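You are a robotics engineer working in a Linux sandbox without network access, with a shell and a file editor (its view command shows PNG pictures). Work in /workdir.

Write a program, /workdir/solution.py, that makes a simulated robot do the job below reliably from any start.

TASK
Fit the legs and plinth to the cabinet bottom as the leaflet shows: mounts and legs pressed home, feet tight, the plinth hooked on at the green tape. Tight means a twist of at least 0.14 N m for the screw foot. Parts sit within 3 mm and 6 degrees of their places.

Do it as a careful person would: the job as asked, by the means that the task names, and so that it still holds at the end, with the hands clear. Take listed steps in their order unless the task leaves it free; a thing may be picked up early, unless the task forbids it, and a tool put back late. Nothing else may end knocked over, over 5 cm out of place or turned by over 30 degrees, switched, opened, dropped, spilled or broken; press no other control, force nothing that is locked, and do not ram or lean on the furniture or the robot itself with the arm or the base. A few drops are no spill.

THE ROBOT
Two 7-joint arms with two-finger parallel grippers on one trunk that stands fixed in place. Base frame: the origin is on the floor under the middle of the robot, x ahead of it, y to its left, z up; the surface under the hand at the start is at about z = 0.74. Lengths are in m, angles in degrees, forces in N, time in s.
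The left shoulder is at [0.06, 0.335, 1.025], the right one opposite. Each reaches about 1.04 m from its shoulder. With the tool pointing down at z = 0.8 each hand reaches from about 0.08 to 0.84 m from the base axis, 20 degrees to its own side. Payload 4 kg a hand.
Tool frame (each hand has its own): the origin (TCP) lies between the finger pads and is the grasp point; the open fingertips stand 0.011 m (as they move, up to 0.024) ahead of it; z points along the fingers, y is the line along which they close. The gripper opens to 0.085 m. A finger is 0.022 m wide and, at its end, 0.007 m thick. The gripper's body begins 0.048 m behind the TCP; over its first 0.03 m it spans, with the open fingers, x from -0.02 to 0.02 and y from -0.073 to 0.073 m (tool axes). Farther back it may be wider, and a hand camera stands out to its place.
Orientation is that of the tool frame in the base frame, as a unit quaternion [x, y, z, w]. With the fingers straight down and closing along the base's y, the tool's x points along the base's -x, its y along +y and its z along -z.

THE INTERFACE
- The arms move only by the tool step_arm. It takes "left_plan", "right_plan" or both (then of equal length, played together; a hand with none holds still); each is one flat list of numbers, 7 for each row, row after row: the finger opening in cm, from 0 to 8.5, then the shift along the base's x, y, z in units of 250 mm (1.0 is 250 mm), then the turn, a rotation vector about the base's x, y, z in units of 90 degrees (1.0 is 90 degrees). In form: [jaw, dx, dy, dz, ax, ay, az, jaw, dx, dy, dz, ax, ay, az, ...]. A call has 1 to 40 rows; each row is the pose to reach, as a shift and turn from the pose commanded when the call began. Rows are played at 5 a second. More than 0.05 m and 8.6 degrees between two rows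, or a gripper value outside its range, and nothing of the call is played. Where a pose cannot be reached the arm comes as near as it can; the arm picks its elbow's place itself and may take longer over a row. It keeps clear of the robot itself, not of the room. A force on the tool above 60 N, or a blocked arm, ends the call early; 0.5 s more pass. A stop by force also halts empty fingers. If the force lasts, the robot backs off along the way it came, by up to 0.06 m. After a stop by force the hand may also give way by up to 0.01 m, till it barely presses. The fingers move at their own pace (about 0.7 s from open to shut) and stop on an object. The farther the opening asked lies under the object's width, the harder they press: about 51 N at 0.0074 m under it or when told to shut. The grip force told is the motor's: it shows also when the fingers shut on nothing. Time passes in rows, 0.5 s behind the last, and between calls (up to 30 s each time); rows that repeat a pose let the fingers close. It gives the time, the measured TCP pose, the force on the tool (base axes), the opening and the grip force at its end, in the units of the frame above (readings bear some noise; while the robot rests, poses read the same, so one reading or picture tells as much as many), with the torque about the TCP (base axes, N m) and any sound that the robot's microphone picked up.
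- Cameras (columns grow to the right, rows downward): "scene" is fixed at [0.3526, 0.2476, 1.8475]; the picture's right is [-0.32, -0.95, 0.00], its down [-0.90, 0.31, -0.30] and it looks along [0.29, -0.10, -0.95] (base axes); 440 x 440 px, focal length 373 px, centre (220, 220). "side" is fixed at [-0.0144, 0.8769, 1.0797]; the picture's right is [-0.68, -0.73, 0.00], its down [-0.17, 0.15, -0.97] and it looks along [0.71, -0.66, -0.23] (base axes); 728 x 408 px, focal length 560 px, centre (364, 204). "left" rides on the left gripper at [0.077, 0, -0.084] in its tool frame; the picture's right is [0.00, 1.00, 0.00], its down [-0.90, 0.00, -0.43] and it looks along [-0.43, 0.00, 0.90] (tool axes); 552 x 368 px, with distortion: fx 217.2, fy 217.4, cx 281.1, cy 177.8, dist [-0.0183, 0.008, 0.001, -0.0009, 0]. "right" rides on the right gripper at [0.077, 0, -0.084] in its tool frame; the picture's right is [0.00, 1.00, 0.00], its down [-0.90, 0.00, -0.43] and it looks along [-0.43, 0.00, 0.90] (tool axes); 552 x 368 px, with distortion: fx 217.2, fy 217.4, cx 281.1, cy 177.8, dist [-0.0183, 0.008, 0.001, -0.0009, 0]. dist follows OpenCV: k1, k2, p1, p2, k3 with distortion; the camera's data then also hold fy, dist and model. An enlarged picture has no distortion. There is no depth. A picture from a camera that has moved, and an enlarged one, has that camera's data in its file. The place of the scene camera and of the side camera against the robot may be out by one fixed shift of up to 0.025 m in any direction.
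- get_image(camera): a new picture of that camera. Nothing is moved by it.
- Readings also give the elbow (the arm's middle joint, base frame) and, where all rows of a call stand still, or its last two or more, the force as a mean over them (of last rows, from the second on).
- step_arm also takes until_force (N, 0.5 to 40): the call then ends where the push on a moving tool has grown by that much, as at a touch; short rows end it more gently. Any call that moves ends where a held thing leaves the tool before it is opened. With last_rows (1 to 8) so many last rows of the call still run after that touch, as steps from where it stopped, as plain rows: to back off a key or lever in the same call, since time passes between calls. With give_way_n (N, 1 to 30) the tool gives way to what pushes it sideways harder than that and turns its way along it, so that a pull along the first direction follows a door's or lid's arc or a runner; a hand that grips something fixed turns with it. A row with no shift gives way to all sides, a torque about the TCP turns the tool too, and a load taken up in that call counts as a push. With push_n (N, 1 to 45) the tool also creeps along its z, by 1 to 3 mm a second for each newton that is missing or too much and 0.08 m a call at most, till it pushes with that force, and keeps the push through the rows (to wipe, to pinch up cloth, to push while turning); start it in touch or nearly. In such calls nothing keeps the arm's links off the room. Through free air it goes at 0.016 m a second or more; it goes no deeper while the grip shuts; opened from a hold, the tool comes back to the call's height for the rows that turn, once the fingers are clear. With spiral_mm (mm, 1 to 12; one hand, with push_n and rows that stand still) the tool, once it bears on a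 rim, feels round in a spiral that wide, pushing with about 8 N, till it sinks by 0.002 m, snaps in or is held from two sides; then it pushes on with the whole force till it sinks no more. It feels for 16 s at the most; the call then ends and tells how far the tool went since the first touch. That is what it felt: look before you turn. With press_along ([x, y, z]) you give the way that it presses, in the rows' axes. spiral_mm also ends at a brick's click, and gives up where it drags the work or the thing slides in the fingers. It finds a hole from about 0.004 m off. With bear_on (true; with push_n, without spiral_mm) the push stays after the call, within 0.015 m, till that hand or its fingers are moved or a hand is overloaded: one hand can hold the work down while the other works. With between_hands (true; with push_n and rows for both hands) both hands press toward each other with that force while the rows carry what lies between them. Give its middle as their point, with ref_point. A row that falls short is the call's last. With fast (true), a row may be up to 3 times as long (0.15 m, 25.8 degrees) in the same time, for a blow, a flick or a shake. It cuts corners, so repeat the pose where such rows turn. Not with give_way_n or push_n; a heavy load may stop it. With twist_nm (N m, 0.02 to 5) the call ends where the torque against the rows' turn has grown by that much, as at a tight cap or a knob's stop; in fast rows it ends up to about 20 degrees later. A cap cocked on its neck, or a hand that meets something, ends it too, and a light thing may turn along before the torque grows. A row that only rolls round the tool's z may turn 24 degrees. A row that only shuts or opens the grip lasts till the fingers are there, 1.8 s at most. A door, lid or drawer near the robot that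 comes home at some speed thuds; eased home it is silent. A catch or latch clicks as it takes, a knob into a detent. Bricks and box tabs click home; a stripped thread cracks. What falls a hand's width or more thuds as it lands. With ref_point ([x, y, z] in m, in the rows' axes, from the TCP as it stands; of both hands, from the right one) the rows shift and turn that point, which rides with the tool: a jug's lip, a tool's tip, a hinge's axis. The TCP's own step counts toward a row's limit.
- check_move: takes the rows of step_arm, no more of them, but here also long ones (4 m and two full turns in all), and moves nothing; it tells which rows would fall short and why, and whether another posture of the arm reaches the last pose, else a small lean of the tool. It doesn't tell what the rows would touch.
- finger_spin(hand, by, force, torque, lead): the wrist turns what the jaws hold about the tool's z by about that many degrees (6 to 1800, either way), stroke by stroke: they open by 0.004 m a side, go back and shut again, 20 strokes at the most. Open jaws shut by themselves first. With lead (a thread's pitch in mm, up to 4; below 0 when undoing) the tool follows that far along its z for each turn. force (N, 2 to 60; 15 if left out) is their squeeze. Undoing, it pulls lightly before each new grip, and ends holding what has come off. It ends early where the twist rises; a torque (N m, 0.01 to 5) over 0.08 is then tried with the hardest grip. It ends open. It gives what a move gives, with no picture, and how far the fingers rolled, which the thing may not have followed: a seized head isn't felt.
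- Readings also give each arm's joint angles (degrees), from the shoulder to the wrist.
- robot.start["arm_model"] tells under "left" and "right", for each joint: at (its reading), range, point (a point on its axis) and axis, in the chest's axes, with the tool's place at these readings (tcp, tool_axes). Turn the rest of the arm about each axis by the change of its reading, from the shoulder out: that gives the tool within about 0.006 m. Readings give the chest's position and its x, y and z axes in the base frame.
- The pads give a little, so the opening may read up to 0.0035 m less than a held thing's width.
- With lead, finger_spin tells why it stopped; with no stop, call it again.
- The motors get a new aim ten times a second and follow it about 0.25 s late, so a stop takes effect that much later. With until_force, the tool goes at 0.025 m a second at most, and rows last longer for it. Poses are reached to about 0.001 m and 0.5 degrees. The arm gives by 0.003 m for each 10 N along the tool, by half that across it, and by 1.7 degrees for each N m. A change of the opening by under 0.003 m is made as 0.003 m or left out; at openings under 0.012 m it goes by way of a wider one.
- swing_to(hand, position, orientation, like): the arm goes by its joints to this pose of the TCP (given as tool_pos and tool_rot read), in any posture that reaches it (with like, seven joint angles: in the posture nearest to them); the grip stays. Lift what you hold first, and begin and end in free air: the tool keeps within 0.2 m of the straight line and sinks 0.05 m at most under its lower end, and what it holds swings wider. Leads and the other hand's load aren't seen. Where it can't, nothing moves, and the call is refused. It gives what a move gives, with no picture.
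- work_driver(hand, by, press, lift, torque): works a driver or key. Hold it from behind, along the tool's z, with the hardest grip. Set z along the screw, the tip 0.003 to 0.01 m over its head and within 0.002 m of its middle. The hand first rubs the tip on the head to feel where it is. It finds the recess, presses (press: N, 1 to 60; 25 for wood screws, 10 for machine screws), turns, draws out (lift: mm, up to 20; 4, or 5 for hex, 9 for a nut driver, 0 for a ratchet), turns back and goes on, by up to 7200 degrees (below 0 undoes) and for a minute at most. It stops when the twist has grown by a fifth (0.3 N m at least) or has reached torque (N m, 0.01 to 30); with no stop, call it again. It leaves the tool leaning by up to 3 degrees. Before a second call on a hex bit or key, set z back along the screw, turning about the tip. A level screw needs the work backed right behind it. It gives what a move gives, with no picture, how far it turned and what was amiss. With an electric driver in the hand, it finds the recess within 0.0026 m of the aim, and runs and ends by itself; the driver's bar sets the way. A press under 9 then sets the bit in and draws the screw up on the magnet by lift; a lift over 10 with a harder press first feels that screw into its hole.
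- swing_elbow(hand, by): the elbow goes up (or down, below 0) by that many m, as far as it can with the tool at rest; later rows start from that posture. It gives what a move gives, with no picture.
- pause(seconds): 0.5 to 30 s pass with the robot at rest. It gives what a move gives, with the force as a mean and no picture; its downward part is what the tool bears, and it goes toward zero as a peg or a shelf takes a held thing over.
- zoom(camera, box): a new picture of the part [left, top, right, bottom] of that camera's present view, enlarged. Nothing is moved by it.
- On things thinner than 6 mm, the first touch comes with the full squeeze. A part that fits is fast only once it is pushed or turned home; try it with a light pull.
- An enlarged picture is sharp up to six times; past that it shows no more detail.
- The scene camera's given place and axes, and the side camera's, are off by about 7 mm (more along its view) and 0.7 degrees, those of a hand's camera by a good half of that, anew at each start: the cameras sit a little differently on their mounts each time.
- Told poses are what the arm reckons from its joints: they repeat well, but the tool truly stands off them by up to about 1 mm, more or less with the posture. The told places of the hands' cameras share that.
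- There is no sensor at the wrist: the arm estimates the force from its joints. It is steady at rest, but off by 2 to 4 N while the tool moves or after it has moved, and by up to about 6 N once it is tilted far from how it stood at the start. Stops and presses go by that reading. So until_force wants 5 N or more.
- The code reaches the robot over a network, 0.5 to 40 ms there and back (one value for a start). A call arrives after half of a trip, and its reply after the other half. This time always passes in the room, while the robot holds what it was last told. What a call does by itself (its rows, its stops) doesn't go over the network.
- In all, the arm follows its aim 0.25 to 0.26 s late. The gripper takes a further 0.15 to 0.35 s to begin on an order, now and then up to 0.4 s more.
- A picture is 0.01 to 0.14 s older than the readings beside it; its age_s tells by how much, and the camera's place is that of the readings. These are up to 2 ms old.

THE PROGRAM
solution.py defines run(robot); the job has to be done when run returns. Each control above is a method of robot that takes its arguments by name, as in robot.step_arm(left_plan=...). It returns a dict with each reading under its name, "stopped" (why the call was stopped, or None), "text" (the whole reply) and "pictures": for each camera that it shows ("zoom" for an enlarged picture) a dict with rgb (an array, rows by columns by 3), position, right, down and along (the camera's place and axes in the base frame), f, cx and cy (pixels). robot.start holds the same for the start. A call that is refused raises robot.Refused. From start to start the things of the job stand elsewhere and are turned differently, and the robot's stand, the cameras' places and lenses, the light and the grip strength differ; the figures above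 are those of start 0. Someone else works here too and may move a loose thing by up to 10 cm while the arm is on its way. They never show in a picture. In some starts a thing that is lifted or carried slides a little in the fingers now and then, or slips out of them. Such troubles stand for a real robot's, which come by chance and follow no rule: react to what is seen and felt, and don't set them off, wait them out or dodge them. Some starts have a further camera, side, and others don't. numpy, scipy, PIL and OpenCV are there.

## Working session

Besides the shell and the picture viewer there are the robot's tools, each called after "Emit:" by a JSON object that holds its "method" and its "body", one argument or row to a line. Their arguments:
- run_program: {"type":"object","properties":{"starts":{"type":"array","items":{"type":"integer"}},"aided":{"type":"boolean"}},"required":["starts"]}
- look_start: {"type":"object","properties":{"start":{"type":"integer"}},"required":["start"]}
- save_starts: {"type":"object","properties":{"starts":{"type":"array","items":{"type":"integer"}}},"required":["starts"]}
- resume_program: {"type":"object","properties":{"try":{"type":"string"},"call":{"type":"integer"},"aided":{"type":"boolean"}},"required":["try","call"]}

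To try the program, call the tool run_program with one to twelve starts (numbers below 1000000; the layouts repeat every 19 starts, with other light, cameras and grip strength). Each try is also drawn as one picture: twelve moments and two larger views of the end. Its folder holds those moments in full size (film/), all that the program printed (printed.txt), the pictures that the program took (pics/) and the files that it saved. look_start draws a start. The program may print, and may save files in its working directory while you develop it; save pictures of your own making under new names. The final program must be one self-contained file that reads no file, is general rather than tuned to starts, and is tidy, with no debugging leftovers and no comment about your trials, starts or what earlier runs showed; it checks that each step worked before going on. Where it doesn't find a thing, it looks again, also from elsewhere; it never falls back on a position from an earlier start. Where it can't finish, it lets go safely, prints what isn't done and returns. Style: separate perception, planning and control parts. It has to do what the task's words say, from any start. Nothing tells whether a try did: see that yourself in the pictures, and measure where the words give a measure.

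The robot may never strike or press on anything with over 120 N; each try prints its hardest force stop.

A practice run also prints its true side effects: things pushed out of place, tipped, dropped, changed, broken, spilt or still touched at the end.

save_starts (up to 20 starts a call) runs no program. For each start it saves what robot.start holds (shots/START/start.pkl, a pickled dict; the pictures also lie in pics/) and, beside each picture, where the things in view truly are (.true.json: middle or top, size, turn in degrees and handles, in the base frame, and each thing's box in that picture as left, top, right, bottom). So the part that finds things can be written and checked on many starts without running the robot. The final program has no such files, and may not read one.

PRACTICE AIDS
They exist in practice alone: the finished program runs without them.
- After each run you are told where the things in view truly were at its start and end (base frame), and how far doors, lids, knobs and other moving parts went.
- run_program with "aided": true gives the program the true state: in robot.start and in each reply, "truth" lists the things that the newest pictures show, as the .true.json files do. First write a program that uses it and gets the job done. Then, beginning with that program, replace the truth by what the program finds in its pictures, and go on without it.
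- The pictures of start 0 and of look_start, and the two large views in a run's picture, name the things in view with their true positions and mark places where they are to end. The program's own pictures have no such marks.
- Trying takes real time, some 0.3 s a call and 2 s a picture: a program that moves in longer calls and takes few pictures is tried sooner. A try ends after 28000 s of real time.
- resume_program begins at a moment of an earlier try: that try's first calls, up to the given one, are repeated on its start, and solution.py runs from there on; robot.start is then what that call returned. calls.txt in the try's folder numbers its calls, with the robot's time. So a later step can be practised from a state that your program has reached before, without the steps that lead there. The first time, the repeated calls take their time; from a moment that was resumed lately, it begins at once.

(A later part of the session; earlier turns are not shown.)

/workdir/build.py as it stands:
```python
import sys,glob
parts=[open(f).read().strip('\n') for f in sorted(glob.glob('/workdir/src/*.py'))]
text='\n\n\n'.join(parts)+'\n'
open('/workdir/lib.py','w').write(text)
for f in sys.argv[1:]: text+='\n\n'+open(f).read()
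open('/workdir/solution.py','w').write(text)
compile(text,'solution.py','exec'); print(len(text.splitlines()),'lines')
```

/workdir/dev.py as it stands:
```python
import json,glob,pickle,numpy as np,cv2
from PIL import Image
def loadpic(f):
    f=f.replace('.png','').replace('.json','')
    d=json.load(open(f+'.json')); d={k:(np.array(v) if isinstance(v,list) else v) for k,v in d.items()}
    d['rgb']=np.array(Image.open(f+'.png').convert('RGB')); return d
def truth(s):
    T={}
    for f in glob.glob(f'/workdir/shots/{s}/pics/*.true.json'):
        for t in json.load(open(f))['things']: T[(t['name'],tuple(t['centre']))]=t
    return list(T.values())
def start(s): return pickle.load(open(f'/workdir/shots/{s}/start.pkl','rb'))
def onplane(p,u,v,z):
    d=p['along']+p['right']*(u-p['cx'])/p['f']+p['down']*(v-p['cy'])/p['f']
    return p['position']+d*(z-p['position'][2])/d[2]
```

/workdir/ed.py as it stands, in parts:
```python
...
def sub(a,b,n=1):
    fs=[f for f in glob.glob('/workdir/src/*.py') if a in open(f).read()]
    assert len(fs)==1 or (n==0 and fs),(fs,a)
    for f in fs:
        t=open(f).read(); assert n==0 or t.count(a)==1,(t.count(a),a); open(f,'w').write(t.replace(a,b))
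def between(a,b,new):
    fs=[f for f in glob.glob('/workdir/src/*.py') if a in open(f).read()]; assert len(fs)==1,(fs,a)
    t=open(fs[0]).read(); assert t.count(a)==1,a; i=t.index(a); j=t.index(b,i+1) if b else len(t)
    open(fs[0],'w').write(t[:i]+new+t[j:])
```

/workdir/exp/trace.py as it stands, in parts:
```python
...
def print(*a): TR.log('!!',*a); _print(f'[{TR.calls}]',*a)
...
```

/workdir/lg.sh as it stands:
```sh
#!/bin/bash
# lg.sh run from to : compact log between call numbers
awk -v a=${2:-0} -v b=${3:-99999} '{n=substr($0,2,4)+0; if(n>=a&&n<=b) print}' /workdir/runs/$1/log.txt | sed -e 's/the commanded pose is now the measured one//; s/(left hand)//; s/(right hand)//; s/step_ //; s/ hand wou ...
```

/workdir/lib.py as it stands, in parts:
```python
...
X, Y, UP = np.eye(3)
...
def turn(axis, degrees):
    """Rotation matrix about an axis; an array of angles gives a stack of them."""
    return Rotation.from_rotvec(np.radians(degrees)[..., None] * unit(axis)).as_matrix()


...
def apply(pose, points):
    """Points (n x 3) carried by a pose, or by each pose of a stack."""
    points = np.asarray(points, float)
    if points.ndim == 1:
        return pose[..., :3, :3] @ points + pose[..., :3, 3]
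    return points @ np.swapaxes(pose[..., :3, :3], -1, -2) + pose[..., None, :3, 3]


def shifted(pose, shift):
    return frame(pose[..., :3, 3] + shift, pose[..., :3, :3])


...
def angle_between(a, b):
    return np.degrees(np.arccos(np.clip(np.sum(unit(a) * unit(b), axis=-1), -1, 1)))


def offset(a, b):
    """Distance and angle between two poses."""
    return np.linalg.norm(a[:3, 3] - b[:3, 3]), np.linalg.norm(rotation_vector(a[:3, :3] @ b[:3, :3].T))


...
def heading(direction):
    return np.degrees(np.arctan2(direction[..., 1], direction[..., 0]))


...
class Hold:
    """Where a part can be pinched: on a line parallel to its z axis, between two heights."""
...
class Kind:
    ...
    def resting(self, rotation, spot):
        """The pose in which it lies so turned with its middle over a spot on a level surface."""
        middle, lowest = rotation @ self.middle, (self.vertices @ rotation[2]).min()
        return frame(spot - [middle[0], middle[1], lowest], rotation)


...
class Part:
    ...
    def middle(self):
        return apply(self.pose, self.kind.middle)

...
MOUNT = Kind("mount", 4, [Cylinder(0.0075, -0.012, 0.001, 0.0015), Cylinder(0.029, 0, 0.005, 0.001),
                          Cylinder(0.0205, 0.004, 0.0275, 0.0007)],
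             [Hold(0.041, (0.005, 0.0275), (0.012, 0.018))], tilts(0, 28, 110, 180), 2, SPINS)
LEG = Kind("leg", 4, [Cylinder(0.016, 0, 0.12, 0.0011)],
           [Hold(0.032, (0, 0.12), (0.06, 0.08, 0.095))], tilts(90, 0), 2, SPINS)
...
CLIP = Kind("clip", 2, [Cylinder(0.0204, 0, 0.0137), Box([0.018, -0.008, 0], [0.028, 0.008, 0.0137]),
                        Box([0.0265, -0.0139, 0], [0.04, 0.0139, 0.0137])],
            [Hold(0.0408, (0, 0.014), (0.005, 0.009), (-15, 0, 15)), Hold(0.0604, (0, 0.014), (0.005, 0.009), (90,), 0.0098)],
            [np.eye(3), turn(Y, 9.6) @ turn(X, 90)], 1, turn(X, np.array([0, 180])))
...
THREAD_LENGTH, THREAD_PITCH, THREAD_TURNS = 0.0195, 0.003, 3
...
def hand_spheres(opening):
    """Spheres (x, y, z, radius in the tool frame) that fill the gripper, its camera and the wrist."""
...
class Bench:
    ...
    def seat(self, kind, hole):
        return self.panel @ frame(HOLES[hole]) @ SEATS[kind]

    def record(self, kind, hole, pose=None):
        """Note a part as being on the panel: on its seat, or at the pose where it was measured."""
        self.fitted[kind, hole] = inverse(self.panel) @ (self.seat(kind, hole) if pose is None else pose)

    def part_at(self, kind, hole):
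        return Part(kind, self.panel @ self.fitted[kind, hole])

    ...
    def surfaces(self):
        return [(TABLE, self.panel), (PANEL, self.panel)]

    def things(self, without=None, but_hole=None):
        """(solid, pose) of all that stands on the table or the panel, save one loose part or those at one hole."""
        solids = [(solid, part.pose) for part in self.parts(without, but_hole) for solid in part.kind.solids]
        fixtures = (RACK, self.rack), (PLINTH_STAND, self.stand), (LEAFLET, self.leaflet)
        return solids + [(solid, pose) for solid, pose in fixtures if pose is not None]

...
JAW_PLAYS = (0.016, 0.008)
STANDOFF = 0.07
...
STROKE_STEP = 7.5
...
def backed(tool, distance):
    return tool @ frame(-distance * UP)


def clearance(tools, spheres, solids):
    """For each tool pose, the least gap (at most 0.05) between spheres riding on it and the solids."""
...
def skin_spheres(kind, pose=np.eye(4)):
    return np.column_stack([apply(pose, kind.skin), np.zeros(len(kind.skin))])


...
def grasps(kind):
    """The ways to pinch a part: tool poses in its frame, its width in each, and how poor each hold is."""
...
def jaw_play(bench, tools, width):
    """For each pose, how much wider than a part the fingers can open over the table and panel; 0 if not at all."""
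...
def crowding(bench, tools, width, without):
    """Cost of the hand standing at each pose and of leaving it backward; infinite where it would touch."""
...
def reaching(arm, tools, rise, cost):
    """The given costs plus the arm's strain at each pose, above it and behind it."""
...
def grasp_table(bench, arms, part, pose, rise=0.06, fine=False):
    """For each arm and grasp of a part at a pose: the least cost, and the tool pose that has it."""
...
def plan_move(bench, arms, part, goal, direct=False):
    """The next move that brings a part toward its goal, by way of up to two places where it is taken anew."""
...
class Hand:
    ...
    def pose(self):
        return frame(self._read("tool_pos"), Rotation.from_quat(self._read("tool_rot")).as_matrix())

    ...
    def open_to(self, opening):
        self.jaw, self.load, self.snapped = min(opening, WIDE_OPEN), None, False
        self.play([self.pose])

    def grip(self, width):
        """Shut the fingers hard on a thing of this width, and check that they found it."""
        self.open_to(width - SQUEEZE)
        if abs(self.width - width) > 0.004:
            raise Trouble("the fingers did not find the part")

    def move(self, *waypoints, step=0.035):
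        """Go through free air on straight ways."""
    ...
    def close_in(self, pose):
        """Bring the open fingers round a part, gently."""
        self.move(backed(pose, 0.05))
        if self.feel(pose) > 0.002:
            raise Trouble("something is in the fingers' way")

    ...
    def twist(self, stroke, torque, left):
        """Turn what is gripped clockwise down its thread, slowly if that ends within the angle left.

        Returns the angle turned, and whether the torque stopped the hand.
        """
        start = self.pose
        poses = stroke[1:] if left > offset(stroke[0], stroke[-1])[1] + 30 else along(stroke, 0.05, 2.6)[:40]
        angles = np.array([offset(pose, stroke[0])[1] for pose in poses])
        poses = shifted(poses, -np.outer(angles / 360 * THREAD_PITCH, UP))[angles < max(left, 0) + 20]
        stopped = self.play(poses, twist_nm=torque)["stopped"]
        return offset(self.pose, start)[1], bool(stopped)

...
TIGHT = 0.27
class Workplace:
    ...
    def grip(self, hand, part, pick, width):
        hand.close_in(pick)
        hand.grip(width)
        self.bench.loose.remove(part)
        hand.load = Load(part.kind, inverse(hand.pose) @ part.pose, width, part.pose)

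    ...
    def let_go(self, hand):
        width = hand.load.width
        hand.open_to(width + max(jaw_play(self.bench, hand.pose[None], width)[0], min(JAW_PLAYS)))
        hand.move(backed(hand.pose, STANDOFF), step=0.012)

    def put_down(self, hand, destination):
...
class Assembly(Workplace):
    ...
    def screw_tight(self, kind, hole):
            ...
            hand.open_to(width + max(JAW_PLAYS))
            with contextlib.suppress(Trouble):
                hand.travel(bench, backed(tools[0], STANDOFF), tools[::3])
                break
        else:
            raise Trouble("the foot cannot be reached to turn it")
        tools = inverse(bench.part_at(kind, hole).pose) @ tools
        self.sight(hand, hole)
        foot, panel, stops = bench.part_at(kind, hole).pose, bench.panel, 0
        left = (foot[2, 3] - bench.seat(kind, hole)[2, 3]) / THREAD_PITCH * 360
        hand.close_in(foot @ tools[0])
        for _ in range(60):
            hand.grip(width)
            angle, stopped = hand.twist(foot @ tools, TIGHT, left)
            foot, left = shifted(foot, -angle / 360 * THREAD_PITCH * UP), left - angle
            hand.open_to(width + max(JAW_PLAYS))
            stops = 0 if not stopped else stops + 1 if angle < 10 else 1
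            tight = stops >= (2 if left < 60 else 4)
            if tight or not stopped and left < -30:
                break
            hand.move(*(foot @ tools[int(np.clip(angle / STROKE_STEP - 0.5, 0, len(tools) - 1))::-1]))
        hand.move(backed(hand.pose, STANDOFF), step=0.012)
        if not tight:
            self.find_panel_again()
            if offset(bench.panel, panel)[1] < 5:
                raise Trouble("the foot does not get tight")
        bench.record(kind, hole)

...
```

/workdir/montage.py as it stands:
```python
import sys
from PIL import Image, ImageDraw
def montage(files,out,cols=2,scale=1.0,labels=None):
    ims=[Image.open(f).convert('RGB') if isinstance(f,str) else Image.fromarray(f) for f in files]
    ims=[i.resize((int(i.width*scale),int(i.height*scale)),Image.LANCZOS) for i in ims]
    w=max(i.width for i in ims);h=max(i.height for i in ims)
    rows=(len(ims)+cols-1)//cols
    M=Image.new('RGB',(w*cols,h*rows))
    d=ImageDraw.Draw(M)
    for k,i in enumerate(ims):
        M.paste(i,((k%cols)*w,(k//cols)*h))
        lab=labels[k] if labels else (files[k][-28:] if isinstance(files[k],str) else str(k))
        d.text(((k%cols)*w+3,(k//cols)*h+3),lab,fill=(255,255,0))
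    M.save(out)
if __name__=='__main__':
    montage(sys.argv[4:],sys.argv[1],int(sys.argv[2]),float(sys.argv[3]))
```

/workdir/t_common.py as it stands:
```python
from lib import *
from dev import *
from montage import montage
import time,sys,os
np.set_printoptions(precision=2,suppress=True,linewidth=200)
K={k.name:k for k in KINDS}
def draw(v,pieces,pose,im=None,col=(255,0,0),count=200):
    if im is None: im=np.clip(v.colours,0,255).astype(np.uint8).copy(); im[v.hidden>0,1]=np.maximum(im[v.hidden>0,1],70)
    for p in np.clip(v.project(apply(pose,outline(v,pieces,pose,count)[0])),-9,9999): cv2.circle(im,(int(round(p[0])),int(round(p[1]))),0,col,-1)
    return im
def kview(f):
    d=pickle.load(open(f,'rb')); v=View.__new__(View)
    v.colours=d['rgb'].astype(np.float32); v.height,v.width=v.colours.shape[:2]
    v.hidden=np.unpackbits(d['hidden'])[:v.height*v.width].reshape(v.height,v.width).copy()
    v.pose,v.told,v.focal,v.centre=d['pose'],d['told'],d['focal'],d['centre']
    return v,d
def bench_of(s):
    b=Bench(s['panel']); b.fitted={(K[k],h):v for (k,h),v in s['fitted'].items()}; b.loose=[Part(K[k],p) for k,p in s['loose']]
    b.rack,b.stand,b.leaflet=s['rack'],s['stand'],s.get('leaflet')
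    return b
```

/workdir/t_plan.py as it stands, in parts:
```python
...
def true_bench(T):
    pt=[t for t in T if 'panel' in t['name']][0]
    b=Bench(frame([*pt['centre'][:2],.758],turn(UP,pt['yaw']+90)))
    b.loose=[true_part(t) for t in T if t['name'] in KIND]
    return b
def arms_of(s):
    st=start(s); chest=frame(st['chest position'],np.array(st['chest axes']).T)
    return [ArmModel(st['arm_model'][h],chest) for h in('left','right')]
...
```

```bash
cd /workdir; cat ed.py
```

```text
import glob
def sub(a,b,n=1):
    fs=[f for f in glob.glob('/workdir/src/*.py') if a in open(f).read()]
    assert len(fs)==1 or (n==0 and fs),(fs,a)
    for f in fs:
        t=open(f).read(); assert n==0 or t.count(a)==1,(t.count(a),a); open(f,'w').write(t.replace(a,b))
def between(a,b,new):
    fs=[f for f in glob.glob('/workdir/src/*.py') if a in open(f).read()]; assert len(fs)==1,(fs,a)
    t=open(fs[0]).read(); assert t.count(a)==1,a; i=t.index(a); j=t.index(b,i+1) if b else len(t)
    open(fs[0],'w').write(t[:i]+new+t[j:])
```

```bash
cd /workdir && W=230 ./lg.sh 018_start1 440 490; W=230 ./lg.sh 018_start1 640 665;  W=230 ./lg.sh 018_start9 560 680
```

```text
[ 442 686.7] sight 1 True [ 0. -0.2 -0. ] panel err [0.2 0.2 0.5] yaw 18.92/19.0
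[ 450 707.3] l {'twist_nm': 0.27} [712.4 209.4 906.4] F [0.5, 0.8, 1.4] M [0.11, -0.22, 0.12] w 0.0561 | in row 14 : the torque grew by the amount asked; | 
[ 450 707.3] twisted 101.6 of 961 True true 102 total 221 z 0.887
[ 466 751.6] l {'twist_nm': 0.27} [712.6 208.3 902.1] F [0.7, -0.9, 2.5] M [0.03, -0.13, 0.34] w 0.0551 | in row 10 : the torque grew by the amount asked; | 
[ 466 751.6] twisted 68.2 of 498 True true 68 total 650 z 0.883
[ 478 783.4] l {'twist_nm': 0.27} [712.4 208.8 899.6] F [1.3, -1.6, 0.7] M [0.33, -0.11, 0.16] w 0.0558 | in row 14 : the torque grew by the amount asked; | 
[ 478 783.4] twisted 93.7 of 190 True true 94 total 985 z 0.881
[ 482 802.0] l {'twist_nm': 0.27} [712.4 209.1 899.3] F [-0.5, -1.8, 2.4] M [-0.06, -0.34, 0.15] w 0.0547 | in row 35 : the torque grew by the amount asked; | 
[ 482 802.0] twisted 85.7 of 96 True true 86 total 1071 z 0.88
[ 486 809.0] l {'twist_nm': 0.27} [712.9 206.9 898.8] F [1.2, -0.2, 2.8] M [-0.1, 0.29, 0.01] w 0.0558 | in row 3 : the torque grew by the amount asked; | 
[ 486 809.0] twisted 3.2 of 11 True true 3 total 1074 z 0.88
[ 488 811.9] === foot 3 attempt 0
[ 657 1142.3] l {'twist_nm': 0.27} [551.9 153.1 899.4] F [0.7, -0.5, 1.2] M [0.01, -0.07, 0.33] w 0.0558 | in row 38 : the torque grew by the amount asked; | 
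[ 657 1142.3] twisted 92.1 of 118 True true 92 total 1055 z 0.88
[ 661 1149.8] l {'twist_nm': 0.27} [552. 153. 899.2] F [-0.6, 0.0, 0.8] M [-0.07, -0.19, 0.04] w 0.0561 | in row 4 : the torque grew by the amount asked; | 
[ 661 1149.8] twisted 6.6 of 26 True true 7 total 1062 z 0.88
[ 663 1152.8] === foot 2 attempt 0
[ 560 942.3] sight 3 True [-0.6 0.5 -0. ] panel err [-0.9 0.3 -0.4] yaw -1.43/-1.0
[ 568 952.9] sight 3 True [0.1 0.2 0. ] panel err [-0.8 0.5 -0.4] yaw -1.43/-1.0
[ 570 957.7] !! Trouble: something is in the fingers' way.
[ 572 961.4] === foot 3 attempt 1
[ 585 977.2] sight 3 True [ 0.1 0.4 -0. ] panel err [-0.4 0.3 -0.4] yaw -1.40/-1.0
[ 586 977.2] seated foot off [0. 0. 8.6] turn 0.0 err [ 0.4 0.1 -1.4] tilt 0.0/0 yaw -121.3/102.0
[ 590 982.7] sight 3 True [-0.3 0.2 0. ] panel err [-0.7 0.4 -0.4] yaw -1.40/-1.0
[ 594 989.8] l {'twist_nm': 0.27} [759.4 324.2 904.5] F [0.5, -1.3, -1.1] M [0.28, -0.11, -0.3] w 0.0555 | in row 4 : the torque grew by the amount asked; | 
[ 594 989.8] twisted 20.6 of 1033 True true 21 total 21 z 0.889
[ 637 1094.3] twisted 70.1 of 50 False true 71 total 1045 z 0.88
[ 641 1103.4] twisted 17.2 of -20 False true 17 total 1062 z 0.88
[ 651 1113.2] !! Trouble: the foot does not get tight.
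[ 651 1113.2] === foot 3 attempt 2
[ 661 1122.9] sight 3 False [0. 0. 0.] panel err [ 0.4 -0.5 -0.4] yaw -4.44/-4.0
[ 662 1122.9] seated foot off [0. 0. 0.1] turn 0.0 err [ 0.1 -0.6 -1. ] tilt 0.0/0 yaw -126.8/116.0
[ 666 1127.7] sight 3 True [-0.3 1.2 0. ] panel err [ 0. 0.7 -0.4] yaw -4.44/-4.0
[ 670 1135.0] l {'twist_nm': 0.27} [757.3 323. 896.6] F [-1.0, -1.9, -2.0] M [0.33, -0.25, -0.19] w 0.0548 | in row 6 : the torque grew by the amount asked; | 
[ 670 1135.0] twisted 12.8 of 9 True true 13 total 13 z 0.88
[ 674 1140.7] l {'twist_nm': 0.27} [758.5 323.1 897.6] F [-1.0, -0.2, -1.5] M [0.21, -0.43, -0.26] w 0.0555 | in row 3 : the torque grew by the amount asked; | 
[ 674 1140.7] twisted 3.6 of -4 True true 3 total 16 z 0.88
[ 676 1143.5] === foot 0 attempt 0
```

```bash
cd /workdir && cat > e.py <<'E'
from ed import *
between('''        foot, panel, stops = bench''','''        hand.move(backed(hand.pose, STANDOFF), step=0.012)
        if not tight''','''        foot, panel, stalls = bench.part_at(kind, hole).pose, bench.panel, []
        left = (foot[2, 3] - bench.seat(kind, hole)[2, 3]) / THREAD_PITCH * 360
        hand.close_in(foot @ tools[0])
        for _ in range(60):
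            hand.grip(width)
            angle, stopped = hand.twist(foot @ tools, TIGHT, left)
            foot, left = shifted(foot, -angle / 360 * THREAD_PITCH * UP), left - angle
            hand.open_to(width + max(JAW_PLAYS))
            stalls = stalls[-2:] + [angle] if stopped else []
            tight = len(stalls) == 3 and sum(stalls) < 5
            if tight or left < -25:
                break
            hand.move(*(foot @ tools[int(np.clip(angle / STROKE_STEP - 0.5, 0, len(tools) - 1))::-1]))
''')
sub("if offset(bench.panel, panel)[1] < 5:","if offset(bench.panel, panel)[1] < 8:")
sub("[angles < max(left, 0) + 20]","[angles < max(left, 0) + 14]")
E
python3 e.py; python3 build.py; cat > t_dbg.py <<'E'
from t_plan import *
np.set_printoptions(precision=3,suppress=True,linewidth=200)
s,f=14,'runs/018_start14/state0540.pkl'
st=pickle.load(open(f,'rb')); b=bench_of(st); arms=arms_of(s)
p=[p for p in b.loose if p.kind is CLIP][0]; print(p.pose, b.panel)
own,w,poor=grasps(CLIP); tools=(p.pose@CLIP.symmetries@own[:,None]); 
for width in np.unique(w):
    T=tools[w==width].reshape(-1,4,4); c=crowding(b,T,width,p); lean=angle_between(T[:,:3,2],-UP); az=heading(T[:,:3,2]); pl=jaw_play(b,T,width)
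    r=reaching(arms[1],T,0.06,np.where(lean<76,0,np.inf))
    gs=clearance(T,hand_spheres(width+0.008),b.surfaces()); gt=clearance(T,hand_spheres(width+0.016),b.things(p))
    for i in np.nonzero(np.isfinite(r))[0]: print(width,f'lean {lean[i]:.0f} az {az[i]:.0f} z {T[i,2,3]:.4f} reach {r[i]:.1f} play {pl[i]} surf {gs[i]*1e3:.1f} things {gt[i]*1e3:.1f} c {c[i]:.1f}')
E
python3 t_dbg.py | awk 'NR<9 || NR%2==0' | head -80
```

```text
2101 lines
[[-0.523  0.852  0.     0.909]
 [-0.852 -0.523 -0.    -0.207]
 [-0.    -0.     1.     0.74 ]
 [ 0.     0.     0.     1.   ]] [[ 1.    -0.016 -0.     0.659]
 [ 0.016  1.     0.     0.106]
 [ 0.    -0.     1.     0.758]
 [ 0.     0.     0.     1.   ]]
0.0408 lean 45 az 43 z 0.7578 reach 0.0 play 0.0 surf -2.7 things -0.5 c inf
0.0408 lean 45 az 43 z 0.7525 reach 0.0 play 0.0 surf -8.0 things 2.4 c inf
0.0408 lean 45 az 43 z 0.7590 reach 0.0 play 0.0 surf -1.5 things 2.6 c inf
0.0408 lean 45 az 43 z 0.7519 reach 0.0 play 0.0 surf -8.6 things 6.6 c inf
0.0408 lean 60 az 43 z 0.7580 reach 0.1 play 0.0 surf -0.1 things -38.6 c inf
0.0408 lean 60 az 43 z 0.7542 reach 0.1 play 0.0 surf -3.9 things -35.2 c inf
0.0408 lean 60 az 58 z 0.7540 reach 0.8 play 0.0 surf -4.1 things -3.2 c inf
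0.0408 lean 60 az 58 z 0.7502 reach 0.9 play 0.0 surf -7.9 things -0.5 c inf
0.0408 lean 60 az 58 z 0.7580 reach 0.8 play 0.0 surf -0.1 things -3.2 c inf
0.0408 lean 60 az 58 z 0.7542 reach 0.9 play 0.0 surf -3.9 things -0.5 c inf
0.0408 lean 75 az 58 z 0.7495 reach 1.1 play 0.0 surf -26.7 things -6.0 c inf
0.0408 lean 75 az 58 z 0.7476 reach 1.3 play 0.0 surf -28.6 things -6.2 c inf
0.0408 lean 75 az 58 z 0.7525 reach 1.2 play 0.0 surf -23.7 things -6.3 c inf
0.0408 lean 75 az 58 z 0.7499 reach 1.4 play 0.0 surf -26.3 things -5.3 c inf
0.0408 lean 75 az 58 z 0.7522 reach 1.2 play 0.0 surf -63.6 things -6.7 c inf
0.0408 lean 75 az 58 z 0.7496 reach 1.4 play 0.0 surf -61.0 things -5.3 c inf
0.0408 lean 75 az 58 z 0.7482 reach 1.3 play 0.0 surf -59.6 things -6.3 c inf
0.0408 lean 60 az 58 z 0.7577 reach 0.8 play 0.0 surf -27.1 things -7.2 c inf
0.0408 lean 60 az 58 z 0.7539 reach 0.9 play 0.0 surf -30.9 things -3.8 c inf
0.0408 lean 60 az 58 z 0.7537 reach 0.8 play 0.0 surf -31.1 things -7.2 c inf
0.0408 lean 60 az 58 z 0.7499 reach 0.9 play 0.0 surf -34.9 things -3.8 c inf
0.0408 lean 75 az 43 z 0.7513 reach 0.2 play 0.0 surf -62.7 things -50.4 c inf
0.0408 lean 60 az 43 z 0.7557 reach 0.1 play 0.0 surf -29.1 things -35.2 c inf
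0.0408 lean 60 az 43 z 0.7499 reach 0.1 play 0.0 surf -34.9 things -37.6 c inf
0.0408 lean 45 az 43 z 0.7587 reach 0.0 play 0.0 surf -1.8 things 2.4 c inf
0.0408 lean 45 az 43 z 0.7516 reach 0.0 play 0.0 surf -8.9 things 6.5 c inf
0.0408 lean 45 az 43 z 0.7547 reach 0.0 play 0.0 surf -5.8 things 0.8 c inf
0.0604 lean 75 az -32 z 0.7486 reach 0.1 play 0.0 surf -60.0 things -24.0 c inf
0.0604 lean 75 az -32 z 0.7467 reach 0.1 play 0.0 surf -58.1 things -20.0 c inf
0.0604 lean 75 az -32 z 0.7526 reach 0.1 play 0.0 surf -64.0 things -23.9 c inf
0.0604 lean 75 az -32 z 0.7507 reach 0.1 play 0.0 surf -62.1 things -20.0 c inf
0.0604 lean 60 az -32 z 0.7522 reach 0.1 play 0.0 surf -32.6 things -14.6 c inf
0.0604 lean 60 az -32 z 0.7485 reach 0.1 play 0.0 surf -36.3 things -12.2 c inf
0.0604 lean 60 az -32 z 0.7562 reach 0.1 play 0.0 surf -28.6 things -14.9 c inf
0.0604 lean 60 az -32 z 0.7525 reach 0.1 play 0.0 surf -32.3 things -12.0 c inf
0.0604 lean 45 az -32 z 0.7553 reach 0.1 play 0.0 surf -2.1 things -8.3 c inf
0.0604 lean 45 az -32 z 0.7500 reach 0.1 play 0.0 surf -7.4 things -7.4 c inf
0.0604 lean 45 az -32 z 0.7593 reach 0.1 play 0.016 surf 1.9 things -7.4 c inf
0.0604 lean 45 az -32 z 0.7540 reach 0.1 play 0.0 surf -3.4 things -7.4 c inf
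0.0604 lean 75 az -32 z 0.7523 reach 0.1 play 0.0 surf -63.7 things -23.9 c inf
0.0604 lean 75 az -32 z 0.7504 reach 0.1 play 0.0 surf -61.8 things -20.0 c inf
0.0604 lean 75 az -32 z 0.7483 reach 0.1 play 0.0 surf -59.7 things -24.0 c inf
0.0604 lean 75 az -32 z 0.7464 reach 0.1 play 0.0 surf -57.8 things -20.0 c inf
0.0604 lean 60 az -32 z 0.7559 reach 0.1 play 0.0 surf -28.9 things -14.9 c inf
0.0604 lean 60 az -32 z 0.7522 reach 0.1 play 0.0 surf -32.6 things -12.1 c inf
0.0604 lean 60 az -32 z 0.7519 reach 0.1 play 0.0 surf -32.9 things -14.6 c inf
0.0604 lean 60 az -32 z 0.7482 reach 0.1 play 0.0 surf -36.6 things -12.2 c inf
0.0604 lean 45 az -32 z 0.7590 reach 0.1 play 0.016 surf 1.6 things -7.5 c inf
0.0604 lean 45 az -32 z 0.7537 reach 0.1 play 0.0 surf -3.7 things -7.4 c inf
0.0604 lean 45 az -32 z 0.7550 reach 0.1 play 0.0 surf -2.4 things -8.3 c inf
0.0604 lean 45 az -32 z 0.7497 reach 0.1 play 0.0 surf -7.7 things -7.4 c inf
```

```bash
cd /workdir && cat t_plan.py t_common.py | head -80; cat > t_clip.py <<'E'
import sys,time
from t_plan import *
import lib
from multiprocessing import Pool
def one(a):
    s,seed,edge=a
    rng=np.random.default_rng(seed); b=true_bench(s); arms=arms_of(s)
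    b.loose=[p for p in b.loose if p.kind not in (MOUNT,LEG)]
    for k in (MOUNT,LEG):
        for h in range(4): b.record(k,h)
    p=[p for p in b.loose if p.kind is CLIP][seed%2]
    for _ in range(100):
        if edge and seed%2: spot=apply(b.panel,[rng.uniform(-.11,.11),rng.uniform(-.2,.1),0])
        else: spot=np.array([*(p.middle[:2]+rng.uniform(-.08,.08,2)),.74])
        pose=CLIP.resting(turn(UP,rng.uniform(0,360))@CLIP.rests[edge],spot)
        if clearance(pose[None],skin_spheres(CLIP),b.things(p)+([] if spot[2]>.75 else b.surfaces()[1:]))[0]>0.004: break
    p.pose=pose; t=time.time()
    try: m=plan_move(b,arms,p,b.seat(CLIP,seed//2%2)); return s,seed,round(m.cost,1),m.final,p.middle[:2].round(2),round(time.time()-t,1)
    except Trouble: return s,seed,None,None,p.middle[:2].round(2),round(time.time()-t,1)
if __name__=='__main__':
  print(len(grasps(CLIP)[0]))
  for edge in (0,1):
    R=Pool(8).map(one,[(s,s*4+i,edge) for s in range(19) for i in range(4)])
    print('edge',edge,'fail',sum(r[2] is None for r in R),'of',len(R),'direct',sum(bool(r[3]) for r in R),'mean cost',np.mean([r[2] for r in R if r[2]]),'cpu',max(r[5] for r in R)); print([(r[0],r[1],*map(float,r[4])) for r in R if r[2] is None][:12])
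E
nproc; time OMP_NUM_THREADS=1 python3 t_clip.py
```

```text
from t_common import *
import time,sys
KIND={'leg mount':MOUNT,'cabinet leg':LEG,'screw foot':FOOT,'plinth clip':CLIP,'plinth board':PLINTH}
def true_part(t):
    k=KIND[t['name']]; c=np.array(t['centre'])
    if k is PLINTH:
        R=turn(UP,t['yaw']+90); return Part(k,frame(c+R@[0,-0.005,-0.0625],R),1,True)
    R=turn(UP,t['yaw'])@turn(Y,t['tilt'])
    if k is CLIP: c=c-0.01*R[:,0]
    return Part(k,frame(c-R@k.middle,R),1,True)
def true_bench(T):
    pt=[t for t in T if 'panel' in t['name']][0]
    b=Bench(frame([*pt['centre'][:2],.758],turn(UP,pt['yaw']+90)))
    b.loose=[true_part(t) for t in T if t['name'] in KIND]
    return b
def arms_of(s):
    st=start(s); chest=frame(st['chest position'],np.array(st['chest axes']).T)
    return [ArmModel(st['arm_model'][h],chest) for h in('left','right')]
if __name__=='__main__':
  for k in KINDS: t=time.time(); print(k.name,len(grasps(k)[0]),'%.1f'%(time.time()-t))
  for s in map(int,sys.argv[1:]):
    b=true_bench(truth(s)); arms=arms_of(s); out=[]; t0=time.time()
    b.signs=[Block(apply(b.panel,[[0.18,-.2,0],[0.18,.2,0],[.4,.2,0],[.4,-.2,0]])[:,:2],.74,1.05)]
    for kind,holes in ((MOUNT,(1,3,0,2)),(LEG,(1,3,0,2)),(CLIP,(1,0)),(FOOT,(1,3,0,2)),(PLINTH,(0,))):
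        for hole in holes:
            c=[p for p in b.loose if p.kind is kind]
            if not c: out.append('none'); b.record(kind,hole); continue
            p=c[0]; txt=kind.name[0]+str(hole)+':'
            try:
                for _ in range(4):
                    m=plan_move(b,arms,p,b.seat(kind,hole))
                    txt+='%s%.1f/%.0f'%('LR'[m.arm],m.cost,angle_between(m.pick[:3,2],-UP))
                    if m.final: break
                    p.pose=m.destination; txt+='>'
            except Trouble as e: txt+='!!'
            b.loose.remove(p); b.record(kind,hole)
            if kind is FOOT:
                P=plan_strokes(b,arms,hole); txt+='(%s%d,%.0f)'%('LR'[P[0][0]],len(P[0][1])-1,angle_between(P[0][1][0][:3,2],-UP)) if P else '(!!)'
            out.append(txt)
    print(s,' '.join(out),'%.0fs'%(time.time()-t0),flush=True)
from lib import *
from dev import *
from montage import montage
import time,sys,os
np.set_printoptions(precision=2,suppress=True,linewidth=200)
K={k.name:k for k in KINDS}
def draw(v,pieces,pose,im=None,col=(255,0,0),count=200):
    if im is None: im=np.clip(v.colours,0,255).astype(np.uint8).copy(); im[v.hidden>0,1]=np.maximum(im[v.hidden>0,1],70)
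    for p in np.clip(v.project(apply(pose,outline(v,pieces,pose,count)[0])),-9,9999): cv2.circle(im,(int(round(p[0])),int(round(p[1]))),0,col,-1)
    return im
def kview(f):
    d=pickle.load(open(f,'rb')); v=View.__new__(View)
    v.colours=d['rgb'].astype(np.float32); v.height,v.width=v.colours.shape[:2]
    v.hidden=np.unpackbits(d['hidden'])[:v.height*v.width].reshape(v.height,v.width).copy()
    v.pose,v.told,v.focal,v.centre=d['pose'],d['told'],d['focal'],d['centre']
    return v,d
def bench_of(s):
    b=Bench(s['panel']); b.fitted={(K[k],h):v for (k,h),v in s['fitted'].items()}; b.loose=[Part(K[k],p) for k,p in s['loose']]
    b.rack,b.stand,b.leaflet=s['rack'],s['stand'],s.get('leaflet')
    return b
2
704multiprocessing.pool.RemoteTraceback: 
"""
Traceback (most recent call last):
  File "/workdir/t_clip.py", line 7, in one
    rng=np.random.default_rng(seed); b=true_bench(s); arms=arms_of(s)
                                       ~~~~~~~~~~^^^
  File "/workdir/t_plan.py", line 12, in true_bench
    pt=[t for t in T if 'panel' in t['name']][0]
                   ^
TypeError: 'int' object is not iterable
"""

The above exception was the direct cause of the following exception:

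Traceback (most recent call last):
  File "/workdir/t_clip.py", line 23, in <module>
    R=Pool(8).map(one,[(s,s*4+i,edge) for s in range(19) for i in range(4)])
TypeError: 'int' object is not iterable

real	0m1.055s
user	0m0.859s
sys	0m0.140s
```

```bash
cd /workdir && cat t_dry.py dry.sh; ls runs/018_start14 | grep state | head -30; ls runs | tr '\n' ' '
```

```text
"""Kinematic dry run: real planner + control, perfect perception, no physics."""
from t_plan import *
import lib, traceback
V=os.environ.get('V')
class Fake:
    class Refused(Exception): pass
    def __init__(s,n):
        s.start=start(n); s.arms=dict(zip(('left','right'),arms_of(n))); s.r=dict(s.start); s.rows=s.swings=0; s.minroom=99; s.lowest=9; s.short=0
        s.q={h:s.arms[h].solve(np.array(s.r[h+'_joint angles']),s.pose(h)) for h in s.arms}
    def pose(s,h): return frame(s.r[h+'_tool_pos'],Rotation.from_quat(s.r[h+'_tool_rot']).as_matrix())
    def put(s,h,q,T):
        s.q[h]=q; s.r[h+'_joint angles']=q.copy(); s.r[h+'_tool_pos']=T[:3,3].copy(); s.r[h+'_tool_rot']=Rotation.from_matrix(T[:3,:3]).as_quat()
    def track(s,k,real):
        h='left' if 'left_plan' in k else 'right'; rows=np.reshape(k[h+'_plan'],(-1,7)); T0=s.pose(h); q=s.q[h]; arm=s.arms[h]; prev=T0
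        assert len(rows)<=40
        for r in rows:
            T=frame(T0[:3,3]+r[1:4]*.25,Rotation.from_rotvec(r[4:]*90,degrees=True).as_matrix()@T0[:3,:3])
            if real: d=offset(prev,T); assert d[0]<.05 and d[1]<8.6,d
            n=arm.solve(q,T)
            if n is None or arm.room(n).min()<0:
                if real: s.short+=1; s.put(h,q,prev)
                return h,False
            q,prev=n,T
            if real: s.rows+=1; s.minroom=min(s.minroom,arm.room(q)[[0,1,2,4,6]].min()); s.lowest=min(s.lowest,arm.chain(q)[1][3,2])
        if real: s.put(h,q,prev); s.r[h+'_width']=rows[-1,0]/100+(0.01 if s.grip else 0)
        return h,True
    grip=False
    def step_arm(s,**k):
        s.track(k,True); return dict(s.r,text='heard: snap' if k.get('push_n')==45 else '',stopped=None)
    def check_move(s,**k):
        h,ok=s.track(k,False); t='' if ok else h+' hand would fall short'; return {'text':t,t:1}
    def swing_to(s,hand,position,orientation,like):
        T=frame(position,Rotation.from_quat(orientation).as_matrix()); q=s.arms[hand].solve(np.array(like),T); s.put(hand,q,T); s.swings+=1
        return dict(s.r,text='',stopped=None)
def why(h,b,end,onward):
    arm,sp=h.arm,h.spheres(); sol=b.things()+b.surfaces(); f=lambda T:f"{T[:3,3]} lean {angle_between(T[:3,2],-UP):.0f} az {heading(T[:3,2]):.0f} gap {clearance(T[None],sp,sol)[0]*1e3:.1f} strain {arm.strain(T[None])[0]:.1f}"
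    o=[f'start {f(h.pose)} q {h.joints.round()}',f'end {f(end)}']+[f'onward {f(T)}' for T in list(onward)[:2]]
    for q in list(arm.ranked_postures(end,h.joints))[:3]:
        o.append(f'  q {q.round()} onward {arm.follow(q,[end,*onward,end]) is not None} up '+str([len(list(itertools.islice(plan_paths(b,arm,q,end,a,(),sp),1))) for a in plan_aloft(arm,end)])+str([arm.follow(q,[end,shifted(end,UP*(1.08-end[2,3])),a]) is not None for a in plan_aloft(arm,end)]))
    o.append('  from start up '+str([len(list(itertools.islice(plan_paths(b,arm,h.joints,h.pose,a,(),sp),1))) for a in plan_aloft(arm,h.pose)])+str([arm.follow(h.joints,[h.pose,shifted(h.pose,UP*(1.08-h.pose[2,3])),a]) is not None for a in plan_aloft(arm,h.pose)]))
    return '\n      '.join(o)
def dry(n,seed=None):
    R=Fake(n); job=Assembly(R); T=truth(n); B=true_bench(T); notes=[]; rng=np.random.default_rng(seed)
    for k in KINDS:
        while B.missing(k):
            p=Part(k,k.resting(turn(UP,rng.uniform(0,360))@k.rests[0],apply(B.panel,[rng.uniform(-.15,.15),rng.uniform(-.65,-.3),-.018])))
            if clearance(p.pose[None],skin_spheres(k),B.things())[0]>.02: B.loose.append(p)
    for p in B.loose: p.studied=False
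    ms=np.array([p.pose[:3,3] for p in B.loose if p.kind is MOUNT])
    if ms[:,2].min()>.755: d=ms-ms.mean(0); B.rack=frame(ms.mean(0),turn(UP,heading(np.linalg.svd(d)[2][0])))
    B.stand=[p.pose for p in B.loose if p.kind is PLINTH][0]
    pic=R.start['pictures']['scene']; v=View(stitch([dict(pic,rgb=balanced(pic['rgb'],colour_balance(pic)))],2),camera_pose(pic))
    B.leaflet=find_leaflet(v,B.panel)
    if B.leaflet is None: notes.append('no leaflet')
    def cal():
        job.park(); job.bench=B
        for i in (0,1):
            h=job.use(i); far,near=plan_calibration(B,h.arm)
            if len(far)<4: notes.append(f'far{len(far)}')
            for t in [*far,near[0]]:
                try: h.travel(B,t)
                except Trouble as e: notes.append('cal:'+str(e))
    job.calibrate=cal; job.survey=lambda w:job.park(); job.locate=lambda h,p:None; job.check_load=lambda h:None; job.sight=lambda h,hole:True
    job.find_panel_again=job.park
    def read(leg):
        for h in job.looks(leg.middle,0.2,leg.pose[:3,2]): return leg.pose if rng.random()<.5 else reversed_leg(leg.pose)
        raise Trouble('no look')
    job.read_leg=read
    def inspect(kind,hole):
        for h in job.looks(apply(B.seat(kind,hole),SLOT if kind is CLIP else kind.vertices[:,2].max()*UP),0.27):
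            bad=kind in(CLIP,PLINTH) and not hasattr(job,f'i{kind.name}{hole}'); setattr(job,f'i{kind.name}{hole}',1)
            return B.record(kind,hole,B.seat(kind,hole)@(frame(rotation=turn(UP,rng.uniform(-25,25))) if bad and kind is CLIP else frame([.003*bad,0,0])))
        raise Trouble('no look')
    job.inspect=inspect
    for h in job.hands:
        def grip(w,h=h): h.jaw=w-SQUEEZE; R.r[h.name+'_width']=h.readings[h.name+'_width']=w; R.grip=True
        def open_to(o,h=h,f=h.open_to): R.grip=False; f(o)
        def twist(st,tq,left,h=h,f=h.twist): a,_=f(st,tq,left); return (a,False) if left>a else (max(left,0),True)
        def travel(b,end,onward=(),h=h,f=h.travel):
            try: f(b,end,onward)
            except Trouble:
                if V and sum(x.startswith('start') for x in notes)<2: notes.append(why(h,b,end,onward))
                raise
        h.grip,h.open_to,h.twist,h.travel=grip,open_to,twist,travel
    def fit(kind,hole,attempt,f=job.fit):
        try: f(kind,hole,attempt)
        except Trouble as e:
            tb=[x.name for x in traceback.extract_tb(e.__traceback__)][2:]; notes.append(f'{kind.name}{hole}: {e} {[x for x in tb if x!="travel"]}'+(str([p.middle for p in B.loose if p.kind is kind]) if 'there is' in str(e) else '')); raise
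    job.fit=fit; lib.print=lambda *a:notes.append(a[0]) if a[0].startswith('Not') else None
    n_put=[0]; pd=job.put_down
    def put_down(*a): n_put[0]+=1; return pd(*a)
    job.put_down=put_down
    t0=time.time(); job.work()
    print(f'{seed} cpu {time.time()-t0:.0f} rows {R.rows} swings {R.swings} regrasps {n_put[0]} room {R.minroom:.0f} elbow {R.lowest:.2f} short {R.short}',*[x[:60] if x[:3]=='Not' else x for x in dict.fromkeys(notes)],sep='\n   ',flush=True)
if __name__=='__main__':
    for a in sys.argv[1:]: dry(int(a)%100,int(a))
#!/bin/bash
cd /workdir; export OMP_NUM_THREADS=1 OPENBLAS_NUM_THREADS=1
printf '%s\n' "$@" | xargs -P2 -I{} sh -c 'python3 t_dry.py {} > /tmp/dry_{}.txt 2>&1'
for a in "$@"; do cut -c1-230 /tmp/dry_$a.txt; done
state0054.pkl
state0080.pkl
state0108.pkl
state0129.pkl
state0156.pkl
state0172.pkl
state0202.pkl
state0231.pkl
state0265.pkl
state0292.pkl
state0319.pkl
state0354.pkl
state0379.pkl
state0415.pkl
state0443.pkl
state0478.pkl
state0527.pkl
state0535.pkl
state0540.pkl
state0545.pkl
state0550.pkl
state0555.pkl
002_start0 003_start0 004_start0 005_start1 005_start2 005_start3 006_start10 006_start13 006_start14 006_start16 006_start17 006_start7 007_start0 008_start0 009_start0 010_start0 011_start0 012_start0 013_start0 014_start0 014_start1 015_start1 015_start13 015_start15 015_start16 015_start17 015_start18 015_start2 015_start3 015_start5 015_start6 015_start7 015_start9 017_start0 017_start1 017_start2 018_start0 018_start1 018_start10 018_start11 018_start12 018_start14 018_start15 018_start2 018_start4 018_start7 018_start8 018_start9 019_start2 020_start2 
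```

```bash
cd /workdir && cat > t_clip.py <<'E'
"""random displaced / tipped parts on real benches: can a move be planned?  usage: t_clip.py kind rests n"""
import sys,time,glob
from t_plan import *
import lib
from multiprocessing import Pool
kind=K[sys.argv[1]]; STARTS=(0,1,2,4,7,8,9,10,11,12,14,15)
def bench_for(s):
    for f in sorted(glob.glob(f'runs/018_start{s}/state*.pkl'))[1:]:
        st=pickle.load(open(f,'rb'))
        if len(st['fitted'])>={'mount':1,'leg':4,'clip':8,'foot':10}[kind.name]: return bench_of(st)
def one(a):
    s,seed,edge=a
    rng=np.random.default_rng(seed); b=bench_for(s); arms=arms_of(s)
    if b is None: return None
    P=[p for p in b.loose if p.kind is kind]; p=P[seed%len(P)]
    for _ in range(200):
        if edge>=len(kind.laid_out) and seed%2: spot=apply(b.panel,[rng.uniform(-.11,.11),rng.uniform(-.2,.2),0])
        else: spot=np.array([*(p.middle[:2]+rng.uniform(-.06,.06,2)),.74])
        pose=kind.resting(turn(UP,rng.uniform(0,360))@kind.rests[edge],spot)
        if clearance(pose[None],skin_spheres(kind),b.things(p)+([] if spot[2]>.75 else b.surfaces()[1:]))[0]>0.01: break
    p.pose=pose; t=time.time(); hole=[h for h in (1,0,3,2)[:kind.count] if (kind,h) not in b.fitted][0]
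    try: m=plan_move(b,arms,p,b.seat(kind,hole)); return s,seed,round(m.cost,1),m.final,p.middle[:2].round(2),round(time.time()-t,1)
    except Trouble: return s,seed,None,None,p.middle[:2].round(2),round(time.time()-t,1),np.isfinite(grasp_table(b,arms,p,p.pose,fine=True)[0]).sum()
if __name__=='__main__':
  print(len(grasps(kind)[0])); n=int(sys.argv[3])
  for edge in map(int,sys.argv[2]):
    R=[r for r in Pool(2).map(one,[(s,s*n+i,edge) for s in STARTS for i in range(n)]) if r]
    print('rest',edge,'fail',sum(r[2] is None for r in R),'of',len(R),'direct',sum(bool(r[3]) for r in R),'mean cost',np.mean([r[2] for r in R if r[2]]).round(2),'cpu',max(r[5] for r in R)); print([(r[0],r[1],*map(float,r[4]),int(r[6])) for r in R if r[2] is None][:12])
E
export OMP_NUM_THREADS=1 OPENBLAS_NUM_THREADS=1; time python3 t_clip.py clip 01 4
python3 - <<'E'
from ed import *
sub("[Hold(0.0408, (0, 0.014), (0.005, 0.009), (-15, 0, 15)), Hold(0.0604, (0, 0.014), (0.005, 0.009), (90,), 0.0098)],",
"[Hold(0.0408, (0, 0.014), (0.009, 0.014), (-30, -15, 0, 15, 30)), Hold(0.0604, (0, 0.014), (0.009, 0.014), (90,), 0.0098)],")
E
python3 build.py;  time python3 t_clip.py clip 01 4
```

```text
704
rest 0 fail 3 of 48 direct 32 mean cost 3.0 cpu 1.4
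[(1, 5, 0.91, 0.05, 0), (2, 8, 0.49, -0.04, 0), (14, 57, 0.93, -0.21, 0)]
rest 1 fail 32 of 48 direct 0 mean cost 5.6 cpu 1.7
[(0, 2, 0.46, -0.21, 78), (0, 3, 0.66, -0.01, 20), (1, 4, 0.56, 0.01, 44), (1, 5, 0.62, 0.15, 18), (1, 7, 0.56, 0.49, 0), (2, 8, 0.51, -0.11, 78), (2, 9, 0.73, 0.18, 32), (2, 10, 0.57, -0.13, 12), (2, 11, 0.57, 0.28, 92), (4, 17, 0.59, 0.04, 32), (4, 18, 0.51, -0.21, 84), (4, 19, 0.57, 0.33, 24)]
2101 lines
860
rest 0 fail 2 of 48 direct 34 mean cost 2.72 cpu 2.0
[(2, 8, 0.49, -0.04, 0), (14, 57, 0.93, -0.21, 0)]
rest 1 fail 21 of 48 direct 0 mean cost 5.53 cpu 1.9
[(0, 3, 0.66, -0.01, 16), (1, 4, 0.56, 0.01, 43), (1, 7, 0.56, 0.49, 0), (2, 8, 0.51, -0.11, 78), (2, 10, 0.57, -0.13, 12), (4, 19, 0.57, 0.33, 26), (7, 28, 0.65, -0.17, 44), (7, 29, 0.56, 0.16, 123), (7, 31, 0.65, 0.24, 33), (8, 32, 0.61, -0.1, 18), (8, 33, 0.64, 0.26, 54), (8, 34, 0.57, -0.12, 0)]
real	0m50.069s
user	1m29.791s
sys	0m0.540s

real	0m54.509s
user	1m36.640s
sys	0m0.649s
```

```bash
cd /workdir && export OMP_NUM_THREADS=1 OPENBLAS_NUM_THREADS=1; time python3 t_clip.py mount 0123 2; time python3 t_clip.py leg 01 2;  time python3 t_clip.py foot 0123 2
```

```text
20
rest 0 fail 0 of 24 direct 24 mean cost 0.6 cpu 0.4
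[]
rest 1 fail 0 of 24 direct 24 mean cost 0.78 cpu 0.4
[]
rest 2 fail 4 of 24 direct 11 mean cost 3.49 cpu 2.8
[(1, 2, 0.68, 0.56, 0), (8, 16, 0.84, 0.62, 0), (10, 20, 0.66, 0.33, 0), (11, 22, 0.64, 0.55, 0)]
rest 3 fail 24 of 24 direct 0 mean cost nan cpu 3.0
[(0, 0, 0.73, 0.5, 0), (0, 1, 0.64, 0.33, 0), (1, 2, 0.68, 0.56, 0), (1, 3, 0.57, 0.21, 0), (2, 4, 0.72, 0.6, 0), (2, 5, 0.72, 0.39, 0), (4, 8, 0.55, 0.5, 0), (4, 9, 0.7, 0.08, 0), (7, 14, 0.45, 0.39, 0), (7, 15, 0.7, 0.29, 0), (8, 16, 0.84, 0.62, 0), (8, 17, 0.62, 0.12, 0)]
241
rest 0 fail 0 of 24 direct 14 mean cost 2.15 cpu 4.9
[]
rest 1 fail 0 of 24 direct 24 mean cost 0.4 cpu 1.7
[]
96
rest 0 fail 0 of 22 direct 22 mean cost 0.32 cpu 0.9
[]
rest 1 fail 1 of 22 direct 21 mean cost 1.21 cpu 1.1
[(2, 4, 0.79, -0.15, 48)]
rest 2 fail 3 of 22 direct 19 mean cost 1.81 cpu 0.9
[(2, 4, 0.79, -0.15, 48), (11, 22, 0.82, -0.22, 10), (12, 25, 0.62, -0.04, 19)]
rest 3 fail 0 of 22 direct 0 mean cost 5.07 cpu 5.4
[]
numpy/_core/fromnumeric.py:3860: RuntimeWarning: Mean of empty slice.
  return _methods._mean(a, axis=axis, dtype=dtype,
numpy/_core/_methods.py:144: RuntimeWarning: invalid value encountered in scalar divide
  ret = ret.dtype.type(ret / rcount)

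real	0m59.426s
user	1m45.716s
sys	0m3.093s

real	0m46.498s
user	1m15.919s
sys	0m3.790s

real	1m11.013s
user	2m7.717s
sys	0m3.227s
```

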